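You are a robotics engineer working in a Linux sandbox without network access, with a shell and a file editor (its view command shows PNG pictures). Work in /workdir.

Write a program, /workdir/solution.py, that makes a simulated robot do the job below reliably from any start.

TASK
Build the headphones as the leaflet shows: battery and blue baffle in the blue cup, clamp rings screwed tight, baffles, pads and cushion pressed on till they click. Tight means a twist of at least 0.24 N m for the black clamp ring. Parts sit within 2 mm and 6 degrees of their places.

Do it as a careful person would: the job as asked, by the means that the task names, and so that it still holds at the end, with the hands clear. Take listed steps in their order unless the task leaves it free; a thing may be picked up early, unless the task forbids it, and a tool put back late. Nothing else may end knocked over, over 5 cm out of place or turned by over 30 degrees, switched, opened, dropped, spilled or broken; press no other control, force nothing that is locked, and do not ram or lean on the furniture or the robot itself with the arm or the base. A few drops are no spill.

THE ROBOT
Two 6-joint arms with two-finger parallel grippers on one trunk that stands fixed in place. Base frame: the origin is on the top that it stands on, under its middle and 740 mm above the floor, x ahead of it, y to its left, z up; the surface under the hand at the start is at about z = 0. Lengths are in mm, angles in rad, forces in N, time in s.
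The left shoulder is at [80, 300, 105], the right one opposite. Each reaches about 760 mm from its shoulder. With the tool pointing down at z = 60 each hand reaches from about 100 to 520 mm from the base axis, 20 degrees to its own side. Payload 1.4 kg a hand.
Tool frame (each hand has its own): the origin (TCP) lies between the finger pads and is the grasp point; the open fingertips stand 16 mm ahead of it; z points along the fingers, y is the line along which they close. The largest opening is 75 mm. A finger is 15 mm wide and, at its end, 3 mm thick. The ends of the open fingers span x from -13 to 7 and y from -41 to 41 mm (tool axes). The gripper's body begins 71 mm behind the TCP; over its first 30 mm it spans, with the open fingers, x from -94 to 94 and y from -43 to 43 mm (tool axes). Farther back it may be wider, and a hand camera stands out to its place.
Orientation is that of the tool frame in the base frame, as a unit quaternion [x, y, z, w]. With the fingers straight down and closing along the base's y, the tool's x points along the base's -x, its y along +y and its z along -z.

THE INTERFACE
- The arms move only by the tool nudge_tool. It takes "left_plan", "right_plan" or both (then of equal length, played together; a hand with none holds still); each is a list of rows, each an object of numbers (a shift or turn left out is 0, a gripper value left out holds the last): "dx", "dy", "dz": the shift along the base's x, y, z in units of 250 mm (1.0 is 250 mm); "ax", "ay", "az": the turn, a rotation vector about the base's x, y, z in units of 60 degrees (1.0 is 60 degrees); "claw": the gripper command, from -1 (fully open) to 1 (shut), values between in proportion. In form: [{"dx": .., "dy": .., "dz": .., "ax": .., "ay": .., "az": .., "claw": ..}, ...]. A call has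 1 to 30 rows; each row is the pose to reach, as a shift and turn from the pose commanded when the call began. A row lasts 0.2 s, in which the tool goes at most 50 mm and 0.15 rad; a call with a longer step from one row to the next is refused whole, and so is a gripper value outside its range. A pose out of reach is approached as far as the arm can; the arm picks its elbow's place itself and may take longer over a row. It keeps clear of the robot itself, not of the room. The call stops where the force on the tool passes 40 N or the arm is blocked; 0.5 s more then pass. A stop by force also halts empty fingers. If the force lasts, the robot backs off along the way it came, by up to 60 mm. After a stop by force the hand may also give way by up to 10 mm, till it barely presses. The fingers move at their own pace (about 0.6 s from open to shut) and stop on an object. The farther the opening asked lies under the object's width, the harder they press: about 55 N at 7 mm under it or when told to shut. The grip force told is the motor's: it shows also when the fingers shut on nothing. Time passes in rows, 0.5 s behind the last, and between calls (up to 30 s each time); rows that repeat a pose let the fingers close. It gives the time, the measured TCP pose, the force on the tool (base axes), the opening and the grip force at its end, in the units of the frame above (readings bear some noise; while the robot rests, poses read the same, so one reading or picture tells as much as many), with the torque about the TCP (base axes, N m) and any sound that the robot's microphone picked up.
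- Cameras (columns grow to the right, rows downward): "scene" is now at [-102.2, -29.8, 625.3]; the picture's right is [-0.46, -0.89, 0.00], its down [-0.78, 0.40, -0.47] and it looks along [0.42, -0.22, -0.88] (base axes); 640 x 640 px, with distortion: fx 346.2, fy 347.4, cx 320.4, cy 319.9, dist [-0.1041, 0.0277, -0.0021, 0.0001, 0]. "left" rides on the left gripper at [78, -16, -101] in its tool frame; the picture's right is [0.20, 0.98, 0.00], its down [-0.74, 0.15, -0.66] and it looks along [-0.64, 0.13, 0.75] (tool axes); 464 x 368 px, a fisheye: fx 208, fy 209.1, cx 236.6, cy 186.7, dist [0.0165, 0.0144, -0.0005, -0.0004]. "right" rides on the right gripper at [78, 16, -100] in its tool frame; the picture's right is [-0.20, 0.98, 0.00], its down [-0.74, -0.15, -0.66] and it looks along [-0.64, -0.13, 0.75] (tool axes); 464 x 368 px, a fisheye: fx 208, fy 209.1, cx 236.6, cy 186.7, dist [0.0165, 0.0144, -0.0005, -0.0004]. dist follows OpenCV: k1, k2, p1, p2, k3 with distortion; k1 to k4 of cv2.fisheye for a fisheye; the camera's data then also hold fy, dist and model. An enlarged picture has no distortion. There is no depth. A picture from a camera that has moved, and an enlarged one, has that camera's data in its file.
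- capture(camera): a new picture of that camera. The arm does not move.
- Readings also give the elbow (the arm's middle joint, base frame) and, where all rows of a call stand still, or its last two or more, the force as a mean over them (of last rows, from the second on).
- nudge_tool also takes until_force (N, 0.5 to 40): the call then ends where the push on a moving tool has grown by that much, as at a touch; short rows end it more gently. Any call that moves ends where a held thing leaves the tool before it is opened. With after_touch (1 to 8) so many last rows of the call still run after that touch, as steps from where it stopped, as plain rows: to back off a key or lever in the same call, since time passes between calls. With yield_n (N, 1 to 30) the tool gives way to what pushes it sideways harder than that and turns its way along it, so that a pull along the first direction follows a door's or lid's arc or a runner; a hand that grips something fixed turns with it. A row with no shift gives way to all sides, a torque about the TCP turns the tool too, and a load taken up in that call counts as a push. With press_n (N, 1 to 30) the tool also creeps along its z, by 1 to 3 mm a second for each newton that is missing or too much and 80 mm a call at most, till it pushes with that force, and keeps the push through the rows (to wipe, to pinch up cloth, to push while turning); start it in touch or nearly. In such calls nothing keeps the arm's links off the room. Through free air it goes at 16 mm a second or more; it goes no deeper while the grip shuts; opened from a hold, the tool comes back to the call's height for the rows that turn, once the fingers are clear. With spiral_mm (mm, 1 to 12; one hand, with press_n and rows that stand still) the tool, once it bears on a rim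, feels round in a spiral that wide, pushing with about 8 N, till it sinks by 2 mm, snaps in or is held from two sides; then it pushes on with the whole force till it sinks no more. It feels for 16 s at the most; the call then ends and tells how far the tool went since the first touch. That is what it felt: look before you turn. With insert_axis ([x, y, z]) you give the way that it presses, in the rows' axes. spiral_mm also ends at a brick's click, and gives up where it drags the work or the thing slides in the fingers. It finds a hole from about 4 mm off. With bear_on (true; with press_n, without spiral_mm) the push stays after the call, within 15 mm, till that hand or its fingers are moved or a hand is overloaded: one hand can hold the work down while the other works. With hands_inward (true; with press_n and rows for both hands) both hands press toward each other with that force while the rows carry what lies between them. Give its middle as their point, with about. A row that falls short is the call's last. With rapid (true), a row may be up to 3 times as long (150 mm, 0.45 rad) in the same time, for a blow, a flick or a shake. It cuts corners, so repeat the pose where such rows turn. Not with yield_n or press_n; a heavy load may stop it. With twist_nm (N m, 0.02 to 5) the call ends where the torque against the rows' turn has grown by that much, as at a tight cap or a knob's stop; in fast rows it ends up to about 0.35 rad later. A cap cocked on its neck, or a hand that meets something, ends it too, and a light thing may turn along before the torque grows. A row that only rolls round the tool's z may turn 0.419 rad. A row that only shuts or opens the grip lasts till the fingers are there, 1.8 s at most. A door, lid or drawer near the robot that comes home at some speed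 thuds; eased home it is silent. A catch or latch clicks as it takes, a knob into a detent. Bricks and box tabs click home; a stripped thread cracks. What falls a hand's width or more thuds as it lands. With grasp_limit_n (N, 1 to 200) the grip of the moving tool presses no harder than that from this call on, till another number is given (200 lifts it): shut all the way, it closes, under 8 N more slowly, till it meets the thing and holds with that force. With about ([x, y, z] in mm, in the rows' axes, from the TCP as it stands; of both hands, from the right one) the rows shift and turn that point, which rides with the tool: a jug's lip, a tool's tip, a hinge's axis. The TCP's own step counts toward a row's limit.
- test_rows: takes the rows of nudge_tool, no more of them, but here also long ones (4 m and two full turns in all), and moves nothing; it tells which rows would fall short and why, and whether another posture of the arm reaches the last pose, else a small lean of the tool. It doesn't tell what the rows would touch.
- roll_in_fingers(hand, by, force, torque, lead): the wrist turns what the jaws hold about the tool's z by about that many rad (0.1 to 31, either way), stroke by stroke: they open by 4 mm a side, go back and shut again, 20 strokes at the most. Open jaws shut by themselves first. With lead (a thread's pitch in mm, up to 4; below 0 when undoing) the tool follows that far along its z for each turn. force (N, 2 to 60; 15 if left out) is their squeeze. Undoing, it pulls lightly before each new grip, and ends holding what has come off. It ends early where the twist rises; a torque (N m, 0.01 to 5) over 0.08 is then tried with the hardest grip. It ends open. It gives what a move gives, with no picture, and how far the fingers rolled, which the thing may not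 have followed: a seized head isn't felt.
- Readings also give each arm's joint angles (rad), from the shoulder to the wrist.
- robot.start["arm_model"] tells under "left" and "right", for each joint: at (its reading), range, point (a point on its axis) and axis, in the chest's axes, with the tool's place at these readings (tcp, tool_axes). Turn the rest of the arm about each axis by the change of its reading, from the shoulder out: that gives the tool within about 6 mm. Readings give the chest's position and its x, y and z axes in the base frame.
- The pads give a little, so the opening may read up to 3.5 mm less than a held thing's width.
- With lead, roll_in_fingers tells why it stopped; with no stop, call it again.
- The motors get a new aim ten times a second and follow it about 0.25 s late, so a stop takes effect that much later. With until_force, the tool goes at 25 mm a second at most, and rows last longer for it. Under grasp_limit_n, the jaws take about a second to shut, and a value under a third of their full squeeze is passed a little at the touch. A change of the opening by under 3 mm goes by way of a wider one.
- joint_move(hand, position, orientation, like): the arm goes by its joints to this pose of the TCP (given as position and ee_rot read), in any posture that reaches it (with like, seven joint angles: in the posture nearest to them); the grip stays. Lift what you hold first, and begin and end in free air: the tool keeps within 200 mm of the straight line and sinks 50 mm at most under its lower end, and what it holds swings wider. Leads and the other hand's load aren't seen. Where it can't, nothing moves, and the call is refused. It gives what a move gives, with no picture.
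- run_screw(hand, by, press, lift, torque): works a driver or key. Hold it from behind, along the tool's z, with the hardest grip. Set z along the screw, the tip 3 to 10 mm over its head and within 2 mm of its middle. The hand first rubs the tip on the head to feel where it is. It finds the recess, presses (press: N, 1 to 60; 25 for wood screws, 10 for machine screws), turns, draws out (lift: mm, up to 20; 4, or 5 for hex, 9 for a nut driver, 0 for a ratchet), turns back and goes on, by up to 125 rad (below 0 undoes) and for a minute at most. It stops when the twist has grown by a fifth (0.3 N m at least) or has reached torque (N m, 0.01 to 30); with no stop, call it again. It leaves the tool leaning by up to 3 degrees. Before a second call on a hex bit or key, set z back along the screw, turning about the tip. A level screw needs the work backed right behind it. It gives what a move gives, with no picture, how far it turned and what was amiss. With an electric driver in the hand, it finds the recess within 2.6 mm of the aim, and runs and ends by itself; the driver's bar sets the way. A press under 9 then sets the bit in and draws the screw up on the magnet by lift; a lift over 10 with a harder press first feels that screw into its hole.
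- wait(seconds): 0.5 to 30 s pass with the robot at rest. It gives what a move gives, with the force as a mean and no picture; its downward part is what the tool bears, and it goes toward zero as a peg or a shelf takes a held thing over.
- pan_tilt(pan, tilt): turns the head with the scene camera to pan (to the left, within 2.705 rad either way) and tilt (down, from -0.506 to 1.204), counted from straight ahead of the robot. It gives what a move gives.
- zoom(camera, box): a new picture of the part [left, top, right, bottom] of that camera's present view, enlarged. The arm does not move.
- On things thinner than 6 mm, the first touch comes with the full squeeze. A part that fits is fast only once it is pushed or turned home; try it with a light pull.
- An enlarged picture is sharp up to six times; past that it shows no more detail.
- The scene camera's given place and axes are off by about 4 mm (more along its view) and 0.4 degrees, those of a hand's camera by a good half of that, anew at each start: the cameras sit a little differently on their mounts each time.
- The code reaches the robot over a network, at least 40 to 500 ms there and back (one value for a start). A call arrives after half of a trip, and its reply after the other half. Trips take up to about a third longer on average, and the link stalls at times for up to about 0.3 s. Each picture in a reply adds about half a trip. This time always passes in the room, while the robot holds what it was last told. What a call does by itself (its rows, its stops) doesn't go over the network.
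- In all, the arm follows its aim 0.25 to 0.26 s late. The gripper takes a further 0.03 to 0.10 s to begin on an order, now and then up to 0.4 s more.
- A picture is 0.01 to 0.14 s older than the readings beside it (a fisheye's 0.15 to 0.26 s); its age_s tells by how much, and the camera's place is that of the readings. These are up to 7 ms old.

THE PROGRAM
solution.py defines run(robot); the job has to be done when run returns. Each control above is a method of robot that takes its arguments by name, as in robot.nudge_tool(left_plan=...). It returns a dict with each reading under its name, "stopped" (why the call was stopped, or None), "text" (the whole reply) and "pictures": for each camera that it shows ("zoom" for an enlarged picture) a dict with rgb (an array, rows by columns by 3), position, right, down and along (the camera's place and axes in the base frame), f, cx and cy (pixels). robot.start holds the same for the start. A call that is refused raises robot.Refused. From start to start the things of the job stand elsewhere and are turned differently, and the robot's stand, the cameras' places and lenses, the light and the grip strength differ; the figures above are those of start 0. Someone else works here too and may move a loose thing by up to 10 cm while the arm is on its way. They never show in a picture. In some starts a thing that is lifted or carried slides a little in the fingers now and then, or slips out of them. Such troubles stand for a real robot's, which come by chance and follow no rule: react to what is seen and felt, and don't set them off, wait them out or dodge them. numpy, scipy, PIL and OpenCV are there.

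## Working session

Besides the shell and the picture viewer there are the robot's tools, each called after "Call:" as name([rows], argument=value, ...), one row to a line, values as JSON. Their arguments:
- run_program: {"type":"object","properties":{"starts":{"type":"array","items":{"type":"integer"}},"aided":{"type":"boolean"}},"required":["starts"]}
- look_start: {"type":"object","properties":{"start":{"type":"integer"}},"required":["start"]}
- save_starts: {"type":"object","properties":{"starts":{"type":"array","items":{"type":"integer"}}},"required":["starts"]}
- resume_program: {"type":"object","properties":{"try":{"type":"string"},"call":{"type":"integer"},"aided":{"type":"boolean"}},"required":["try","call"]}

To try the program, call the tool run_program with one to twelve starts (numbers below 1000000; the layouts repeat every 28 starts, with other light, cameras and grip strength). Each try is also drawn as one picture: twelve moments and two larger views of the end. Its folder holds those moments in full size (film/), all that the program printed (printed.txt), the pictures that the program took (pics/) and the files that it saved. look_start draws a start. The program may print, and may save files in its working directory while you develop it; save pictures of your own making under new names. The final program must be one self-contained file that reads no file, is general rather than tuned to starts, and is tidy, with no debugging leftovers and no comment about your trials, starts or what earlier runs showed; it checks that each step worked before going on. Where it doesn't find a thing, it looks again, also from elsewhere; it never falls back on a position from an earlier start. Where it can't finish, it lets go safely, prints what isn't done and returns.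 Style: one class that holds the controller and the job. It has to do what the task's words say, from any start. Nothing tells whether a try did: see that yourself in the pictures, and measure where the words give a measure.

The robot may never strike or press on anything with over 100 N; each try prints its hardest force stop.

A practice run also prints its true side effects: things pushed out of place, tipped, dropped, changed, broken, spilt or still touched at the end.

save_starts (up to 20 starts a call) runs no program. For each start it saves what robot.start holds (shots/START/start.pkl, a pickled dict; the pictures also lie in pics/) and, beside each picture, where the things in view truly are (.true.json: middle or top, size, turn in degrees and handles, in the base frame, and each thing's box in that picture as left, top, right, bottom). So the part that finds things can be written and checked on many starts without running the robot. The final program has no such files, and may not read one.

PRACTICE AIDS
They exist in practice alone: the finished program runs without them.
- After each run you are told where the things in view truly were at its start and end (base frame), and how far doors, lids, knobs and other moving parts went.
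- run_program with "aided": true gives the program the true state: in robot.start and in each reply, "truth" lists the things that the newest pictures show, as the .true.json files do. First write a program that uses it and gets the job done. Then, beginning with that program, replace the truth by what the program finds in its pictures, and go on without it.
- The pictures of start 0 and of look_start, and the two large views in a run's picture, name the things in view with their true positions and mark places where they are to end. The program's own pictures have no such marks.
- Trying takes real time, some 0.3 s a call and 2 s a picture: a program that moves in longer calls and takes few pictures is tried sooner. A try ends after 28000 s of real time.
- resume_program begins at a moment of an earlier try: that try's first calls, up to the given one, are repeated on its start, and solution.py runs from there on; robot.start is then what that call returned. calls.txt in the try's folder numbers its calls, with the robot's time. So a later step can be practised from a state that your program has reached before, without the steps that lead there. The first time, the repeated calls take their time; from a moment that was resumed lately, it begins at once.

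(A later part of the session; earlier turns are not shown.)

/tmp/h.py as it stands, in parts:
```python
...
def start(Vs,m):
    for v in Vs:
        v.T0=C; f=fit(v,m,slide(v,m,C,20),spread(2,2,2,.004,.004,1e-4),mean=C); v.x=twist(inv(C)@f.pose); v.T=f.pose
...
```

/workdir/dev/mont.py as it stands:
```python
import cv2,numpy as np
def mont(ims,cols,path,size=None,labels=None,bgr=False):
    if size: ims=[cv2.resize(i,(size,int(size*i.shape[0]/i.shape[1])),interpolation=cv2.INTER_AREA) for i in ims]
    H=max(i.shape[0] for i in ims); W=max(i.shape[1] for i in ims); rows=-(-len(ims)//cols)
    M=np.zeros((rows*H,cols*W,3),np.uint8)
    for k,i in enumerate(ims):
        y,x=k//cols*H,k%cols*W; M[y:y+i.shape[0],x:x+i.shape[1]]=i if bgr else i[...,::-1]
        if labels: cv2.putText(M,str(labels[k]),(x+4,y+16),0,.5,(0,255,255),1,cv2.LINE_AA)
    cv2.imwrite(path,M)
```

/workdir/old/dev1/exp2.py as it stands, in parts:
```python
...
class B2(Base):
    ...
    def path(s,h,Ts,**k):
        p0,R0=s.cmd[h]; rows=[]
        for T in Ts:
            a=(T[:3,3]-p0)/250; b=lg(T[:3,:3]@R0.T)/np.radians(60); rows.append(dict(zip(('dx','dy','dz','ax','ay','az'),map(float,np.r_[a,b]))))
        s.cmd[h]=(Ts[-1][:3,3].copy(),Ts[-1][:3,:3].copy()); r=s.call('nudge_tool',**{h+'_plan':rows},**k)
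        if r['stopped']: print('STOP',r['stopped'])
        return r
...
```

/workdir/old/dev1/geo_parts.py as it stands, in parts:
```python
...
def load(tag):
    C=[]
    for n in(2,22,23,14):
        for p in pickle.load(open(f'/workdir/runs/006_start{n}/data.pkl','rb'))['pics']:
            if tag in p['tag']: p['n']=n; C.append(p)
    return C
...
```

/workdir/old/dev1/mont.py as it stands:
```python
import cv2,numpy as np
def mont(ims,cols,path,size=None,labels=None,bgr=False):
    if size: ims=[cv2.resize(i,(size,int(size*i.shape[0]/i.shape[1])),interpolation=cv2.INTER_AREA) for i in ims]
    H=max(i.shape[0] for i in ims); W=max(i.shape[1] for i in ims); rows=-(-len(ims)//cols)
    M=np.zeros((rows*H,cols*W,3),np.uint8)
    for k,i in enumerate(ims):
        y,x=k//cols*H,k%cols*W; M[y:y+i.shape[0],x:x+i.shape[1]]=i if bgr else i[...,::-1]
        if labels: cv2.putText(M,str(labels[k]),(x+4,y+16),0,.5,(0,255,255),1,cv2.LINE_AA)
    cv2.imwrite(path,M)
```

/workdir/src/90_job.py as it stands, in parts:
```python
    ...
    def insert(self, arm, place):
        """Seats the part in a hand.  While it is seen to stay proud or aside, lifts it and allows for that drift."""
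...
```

View /workdir/runs/029_start59/film.png

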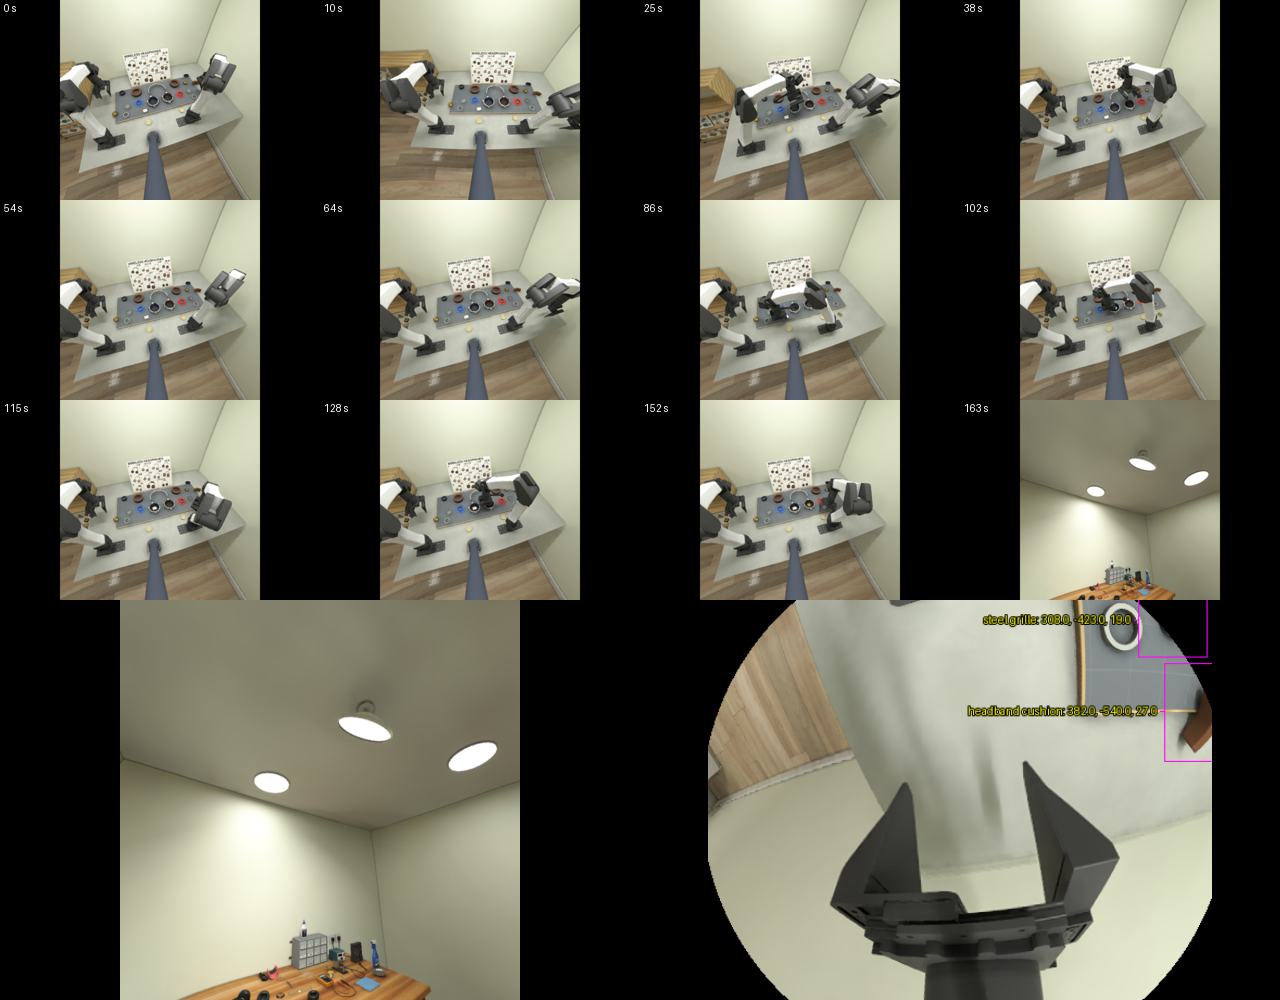

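```bash
cd /workdir; dev/lg 029_start61 ' fix . .* True' 150 | awk '/STEP assemble driver blue/{f=1} f' | head -50; python3 - <<'E'
import pickle,numpy as np
np.set_printoptions(precision=3,suppress=True,linewidth=200)
st=pickle.load(open('/workdir/shots/0/start.pkl','rb')); m=st['arm_model']['right']
for k in m: print(k,np.array(m[k]).tolist())
E
```

```text
[304 552] STEP assemble driver blue cpu 37
[309 565] see driver left 1.00 [-0.2 -0.4 -0.5 -0.2 -2 -0.1] tilt 42 dz -0.9
[309 565] option left cost 9.8 pick 6.1 pitch 0.60 at [131 212 16.] stop None
[311 567] see driver left 1.00 [0.3 -0.3 -1 -0.6 -0.6 -0.5] tilt 43 dz -1.2
[317 577] held 0.92 [2.1 0.4 0.8 -1.3 1.5 -0.3] 37.7
[321 583] SLID [-0.2 -0.1 1.3 0.5 1.8 0.3]
[321 583] off 0.64 [-2.7 -1.4 11.1 -1.8 0.1 0 ]
[323 586] off 1.00 [0.1 -0.1 9.4 -0.1 -0.2 0 ]
[324 593] ! nudge_tool stopped in row 29 (left hand): the held thing left the tool; the commanded pose is now the measured one {}
[324 593] SETBACK the left arm stopped short: stopped in row 29 (left hand): the held thing left the tool; the commanded pose is now the measured one 
[331 605] EXAMINE driver False 0.29 [0.2 -1.8 0 0 0 0 ] [([239, 274, 46], 27)]
[335 609] see FAILED driver [241.4 281.58 43.33] [([239, 274, 46], 27), ([237, 148, 43], 0)]
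[335 609] SETBACK the driver is not where it was ['approach', 'approach', 'see']
[352 637] ! test right hand would fall short: row 12, 13, 14 (row 12: the arm would meet the other arm; short by 22.0 mm and 0.0 rad; no clear posture
[353 637] ! test right hand would fall short: row 11, 12, 13 (row 11: the arm would meet the other arm; short by 35.0 mm and 0.052 rad; another postur
[358 647] ! test right hand would fall short: row 2, 3, 4 (row 2: the arm would meet the other arm; short by 46.0 mm and 0.087 rad; another posture of
[436 840] ! test left hand would fall short: row 10, 11, 12 (row 10: the arm would meet the robot's body; short by 5.0 mm and 0.0 rad; no clear postur
[446 870] survey 29 views; missing {'driver': 1} []
[446 870] SETBACK no driver is to be seen []
[463 894] ! test right hand would fall short: row 11, 12, 13 (row 11: the arm would meet the other arm; short by 49.0 mm and 0.07 rad; no clear postur
[464 894] ! test right hand would fall short: row 10, 11, 12 (row 10: the arm would meet the other arm; short by 29.0 mm and 0.0 rad; no clear posture
[524 1044] ! test right hand would fall short: row 10, 11, 12 (row 10: the arm would meet the other arm; short by 10.0 mm and 0.017 rad; no clear post
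[546 1089] ! test right hand would fall short: row 11, 12 (row 11: the arm would meet the robot's body; short by 24.0 mm and 0.052 rad; no clear postu
[561 1121] survey 29 views; missing {'driver': 1} []
[561 1121] SETBACK no driver is to be seen []
[577 1144] ! test right hand would fall short: row 10, 11, 12 (row 10: the arm would meet the other arm; short by 6.0 mm and 0.0 rad; no clear posture
[600 1201] survey 13 views; missing {} [('driver', 1.18)]
[606 1218] see FAILED driver [265.5 186.84 21.16] [([239, 274, 46], 27), ([237, 148, 43], 0)]
[606 1218] SETBACK the driver is not where it was ['approach', 'approach', 'see']
[638 1290] survey 12 views; missing {} [('driver', 1.35)]
[642 1295] see FAILED driver [264.13 251.45 20.24] [([239, 274, 46], 27), ([237, 148, 43], 0)]
[642 1295] SETBACK the driver is not where it was ['approach', 'approach', 'see']
[658 1316] ! test right hand would fall short: row 9, 10, 11, 12 (row 9: the arm would meet the other arm; short by 25.0 mm and 0.017 rad; no clear po
[659 1316] ! test right hand would fall short: row 12, 13 (row 12: the arm would meet the other arm; short by 30.0 mm and 0.052 rad; no clear posture 
[687 1384] survey 14 views; missing {} [('driver', 1.27)]
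[693 1401] see FAILED driver [264.35 186.89 21.17] [([239, 274, 46], 27), ([237, 148, 43], 0)]
[693 1401] SETBACK the driver is not where it was ['approach', 'approach', 'see']
[709 1424] ! test right hand would fall short: row 11, 12, 13 (row 11: the arm would meet the other arm; short by 49.0 mm and 0.07 rad; no clear postu
[710 1424] ! test right hand would fall short: row 10, 11, 12 (row 10: the arm would meet the other arm; short by 29.0 mm and 0.0 rad; no clear postur
[738 1492] survey 14 views; missing {} [('driver', 1.18)]
[744 1508] see FAILED driver [271.21 183.76 21.24] [([239, 274, 46], 27), ([237, 148, 43], 0)]
[744 1508] SETBACK the driver is not where it was ['approach', 'approach', 'see']
[744 1508] STEP withdraw cpu 122
[746 1516] END cpu 122 [('driver', 'blue')]
at [0.00785, 0.45763, 0.0, 1.28299, 1.42838, 1.56521, 0.00803]
range [[-2.58309, 3.01942], [-1.53589, 2.05949], [0.0, 0.0], [0.03491, 3.05433], [-1.53589, 1.53589], [0.03491, 3.10669], [-2.05949, 2.05949]]
point [[60.0, -300.0, -40.9], [80.0, -299.8, 0.0], [80.0, -299.8, 0.0], [196.7, -298.9, 236.9], [448.3, -296.9, 254.6], [485.7, -296.7, 179.5], [445.3, -296.8, 145.3]]
axis [[0.0, 0.0, 1.0], [-0.0079, 1.0, 0.0], [0.0, 0.0, 0.0], [-0.0079, 1.0, 0.0], [-0.0079, 1.0, 0.0], [-0.9996, -0.0079, 0.0276], [-0.0276, 0.0054, -0.9996]]
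slides [False, False, False, False, False, False, False]
tcp [397.6, -296.1, 15.6]
tool_axes [[-0.9996, 0.0002, 0.0276], [0.0004, 1.0, 0.0054], [-0.0276, 0.0054, -0.9996]]
```

```bash
cd /workdir; dev/lg 029_start63 ' fix . .* True' 140 | awk '/STEP assemble ring red/{f=1} f' | head -36; dev/lg 029_start63 'XXX' 140 | grep -c SETBACK;  dev/lg 029_start63 'XXX' 140 | awk '/STEP assemble ring red/{exit} 1' | grep 'SETBACK\|False\|SLID\|heard'
```

```text
[419 682] STEP assemble ring red cpu 44
[422 686] see ring right 0.65 [-1.3 1.5 -1.1 -0.2 0.5 -0.1] tilt 20 dz -0.9
[422 686] option right cost 3.3 pick 2.9 pitch 0.20 at [186 -202 16.] stop None
[424 688] see ring right 0.62 [-0.4 0.7 -0.9 0.1 -0.2 0 ] tilt 20 dz -1.0
[429 695] held 0.66 [0.4 -0 0.5 0.7 0.9 0.1] 52.9
[433 698] off 0.75 [1.1 -2 25 -0.1 -0.2 0 ]
[435 701] off 0.72 [-0.3 -1.4 19.5 -0 0.1 0 ]
[437 713] ! nudge_tool None {'heard': 'pop'}
[442 718] off 0.72 [-0.4 0.4 3.3 -0.4 -0.1 0 ]
[450 738] off 0.66 [-0 -0.1 3.3 -0.3 -0 0 ]
[458 758] off 0.63 [-0.2 -0.2 3.3 -0.1 0.1 0 ]
[466 778] off 0.70 [0.2 -0.2 3.3 -0.4 -0.4 0 ]
[474 798] SLID [-1.1 -0.2 -0.1 0.6 -5.3 0 ]
[474 798] off 0.26 [1.7 -0.4 8.8 -2.2 -5.5 0 ]
[475 801] SETBACK the ring does not go into its place []
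[492 821] see ring right 0.79 [1 -2.5 -3.8 0.9 0.4 -0 ] tilt 0 dz 7.0
[492 821] option right cost 0.1 pick 0.0 pitch 0.00 at [269 -218 20.] stop None
[494 823] see ring right 0.74 [-0.4 0.7 6.6 -0 0 -0 ] tilt 0 dz 6.5
[498 829] held 0.74 [-0.4 0.1 -1.6 0.3 0.1 -0.1] 52.2
[502 831] off 0.76 [0.8 -0.5 23.6 0.4 0.2 -0 ]
[504 834] off 0.82 [-0.1 -0.5 18.7 -0 0.4 -0 ]
[511 851] off 0.69 [-0.1 -0.1 3.1 0 0.1 -0 ]
[519 871] off 0.70 [-0.1 -0.3 3.2 -0 0.1 0 ]
[527 890] off 0.70 [-0 -0.3 3.2 -0.1 0.1 -0 ]
[535 910] off 0.71 [0.1 -0.1 3.1 -0.1 0.2 0 ]
[543 930] off 0.70 [-0 -0.3 3.1 -0.2 0.2 0 ]
[544 933] SETBACK the ring does not go into its place []
[561 952] see ring right 0.77 [-0.2 -1.1 -2.1 0.3 -0.5 -0 ] tilt 0 dz 6.5
[561 952] option right cost 0.1 pick 0.0 pitch 0.00 at [285 -217 20.] stop None
[563 953] see ring right 0.73 [-0.3 0.3 6.4 -0.1 0.1 0 ] tilt 0 dz 6.4
[569 961] held 0.73 [1.1 0 -0.6 0.3 0.6 -0.3] 53.0
[573 964] off 0.74 [0.6 -0.4 24.2 0.1 0.2 0 ]
[575 966] off 0.79 [0.6 -0.5 17.8 -0.2 0 -0 ]
[582 984] off 0.68 [-0.2 -0 3.2 -0.1 0.2 -0 ]
[590 1004] off 0.75 [-0.4 0.1 3.2 0 0.2 0 ]
[598 1023] off 0.74 [-0.4 -0.1 3.2 0 0.2 -0 ]
11
[16 19] fix c blue False 0.21 86 [0 0 0.] 0.0 F [0 0 0.]
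[20 22] fix W red False 0.37 203 [0 0 0.] 0.0 F [-0.1 -0.3 0.2]
[34 46] fingers right False [0 0 0.] 0.60
[38 50] fix c blue False 0.38 188 [0 0 0.] 0.0 F [-0.2 -0.1 -0 ]
[88 131] SETBACK no way for the arm to get there ['approach', 'approach']
[105 154] SLID [-0.4 2.2 -11.5 -3.2 86.5 0.8]
[105 154] SETBACK the module has slid in the fingers ['insert', 'sight', 'sight', 'check_hold']
[110 160] SLID [4 -2.2 2.6 1.1 6.9 -1.9]
[139 206] SLID [-0.2 -0.2 0.1 0.3 -0.5 0.1]
[161 238] SLID [0.3 0 -0.5 -0.7 -0.8 -0.1]
[170 262] SLID [-0.1 0 0.4 -0.5 0.2 -0.1]
[183 300] SETBACK the felt does not go into its place []
[283 467] ! nudge_tool None {'heard': 'snap'}
[308 511] ! nudge_tool None {'heard': 'snap'}
```

```bash
cd /workdir; python3 - <<'E'
import sys,glob,cv2; sys.path.insert(0,'dev')
from mont import mont
fs=[]
for d,ps in (('029_start61',['311_see','317_held','323_sight','331_exam']),('029_start63',['09*_see','10*_held','105_sight','110*'])):
    fs+=[sorted(glob.glob('/workdir/runs/%s/v%s.jpg'%(d,p)) or ['/workdir/runs/029_start63/v105_sight.jpg'])[-1] for p in ps]
mont([cv2.imread(f) for f in fs],4,'/tmp/a.png',size=440,labels=[f.split('/')[-1][:-4] for f in fs],bgr=True)
E
dev/lg 029_start63 ' fix . .* True' 150 | awk '/STEP assemble module/{f=1} /STEP assemble felt blue/{exit} f'
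```

```text
[85 123] STEP assemble module red cpu 22
[88 131] SETBACK no way for the arm to get there ['approach', 'approach']
[91 136] see module right 0.76 [-5.9 0.2 -1.5 -0.1 0.7 -0 ] tilt 0 dz -1.3
[91 136] option right cost 8.4 pick 5.7 pitch 0.60 at [338 -423 17.] stop None
[93 138] see module right 0.60 [-0.6 -1.3 -1.9 -0 0 -0.2] tilt 0 dz -1.9
[98 143] held 0.82 [-0.6 -0.1 -0.8 0.8 0.4 -0.2] 22.9
[103 152] off 0.68 [-1.5 -0.7 12.7 -0 0.5 0.2]
[105 154] SLID [-0.4 2.2 -11.5 -3.2 86.5 0.8]
[105 154] SETBACK the module has slid in the fingers ['insert', 'sight', 'sight', 'check_hold']
[110 160] SLID [4 -2.2 2.6 1.1 6.9 -1.9]
[122 178] see module right 0.95 [6.8 -1.1 -16.1 -2.2 -88 -1.9] tilt 0 dz -2.3
[125 183] see module right 0.91 [0.7 0.3 -1.5 0 -0 0.1] tilt 0 dz -1.5
[125 183] option right cost 0.9 pick 0.0 pitch 0.00 at [388 -296 17.] stop None
[127 185] see module right 0.88 [-1.2 1.7 -2.6 -0 -0 0.2] tilt 0 dz -2.6
[131 190] held 0.82 [-1 -0.1 -1.1 0.4 -1.2 0.4] 22.9
[135 197] off 0.93 [0.7 3.8 14.6 0.2 0.2 0.1]
[137 199] off 0.83 [-0.5 0.3 7 0 0.4 0 ]
[139 206] SLID [-0.2 -0.2 0.1 0.3 -0.5 0.1]
[139 206] off 0.79 [0.8 -0.2 -0.3 0 -0.5 0.3]
[144 212] EXAMINE module True 0.89 [0.4 -0.1 -0 -0 0 0.3] [([288, -101, 20], 0)]
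[145 214] STEP assemble felt red cpu 27
[148 218] see felt right 0.91 [-4.5 0.6 -0.8 -1.2 -0.7 -0.9] tilt 37 dz -1.1
[148 218] option right cost 5.0 pick 3.3 pitch 0.20 at [192 -418 16.] stop None
[150 220] see felt right 0.83 [-0.2 0.4 -1.1 1.2 2.8 0.8] tilt 34 dz -0.2
[156 228] held 0.76 [0.1 0.2 -1.2 -2.3 -0.8 -0.3] 42.0
[161 238] SLID [0.3 0 -0.5 -0.7 -0.8 -0.1]
[161 238] off 0.84 [-0.5 1.9 16 0.5 -0.8 0 ]
[163 240] off 0.95 [-0.2 0.2 13.2 -0 -0 0 ]
[166 250] off 0.78 [-0.6 -1 1.4 0 0.1 0 ]
[170 262] SLID [-0.1 0 0.4 -0.5 0.2 -0.1]
[170 262] off 0.74 [-0.1 -1.3 1.3 0.3 0.3 0 ]
[174 274] off 0.84 [-1.2 1 2.3 -0 0.3 0 ]
[178 286] off 0.80 [-1 -0.5 1.8 -0.3 0.4 0 ]
[182 298] off 0.84 [1 0.1 3 -0.1 0.2 -0 ]
[183 300] SETBACK the felt does not go into its place []
[201 329] see felt right 0.98 [-1.2 0 -3.2 0 0.1 -0 ] tilt 0 dz -2.6
[201 329] option right cost 0.2 pick 0.0 pitch 0.00 at [385 -315 16.] stop None
[203 331] see felt right 1.00 [0.6 1.8 -2.7 -0 0 0 ] tilt 0 dz -2.7
[208 337] held 1.00 [-0.1 -0.1 -1.5 2.1 0.2 0.1] 41.8
[213 347] off 0.85 [-3.1 1.8 15.1 -0.2 0.7 -0 ]
[215 349] off 0.93 [1.1 -2.2 11 -0.3 0.1 -0 ]
[218 359] off 0.85 [-0.8 -1.6 -0.3 -0.1 0.3 0 ]
[222 371] off 0.92 [0.3 0.5 -0.4 0 0.1 0 ]
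[227 377] EXAMINE felt True 0.92 [0.3 0.4 0 -0 -0 -0 ] [([287, -101, 28], 0)]
```

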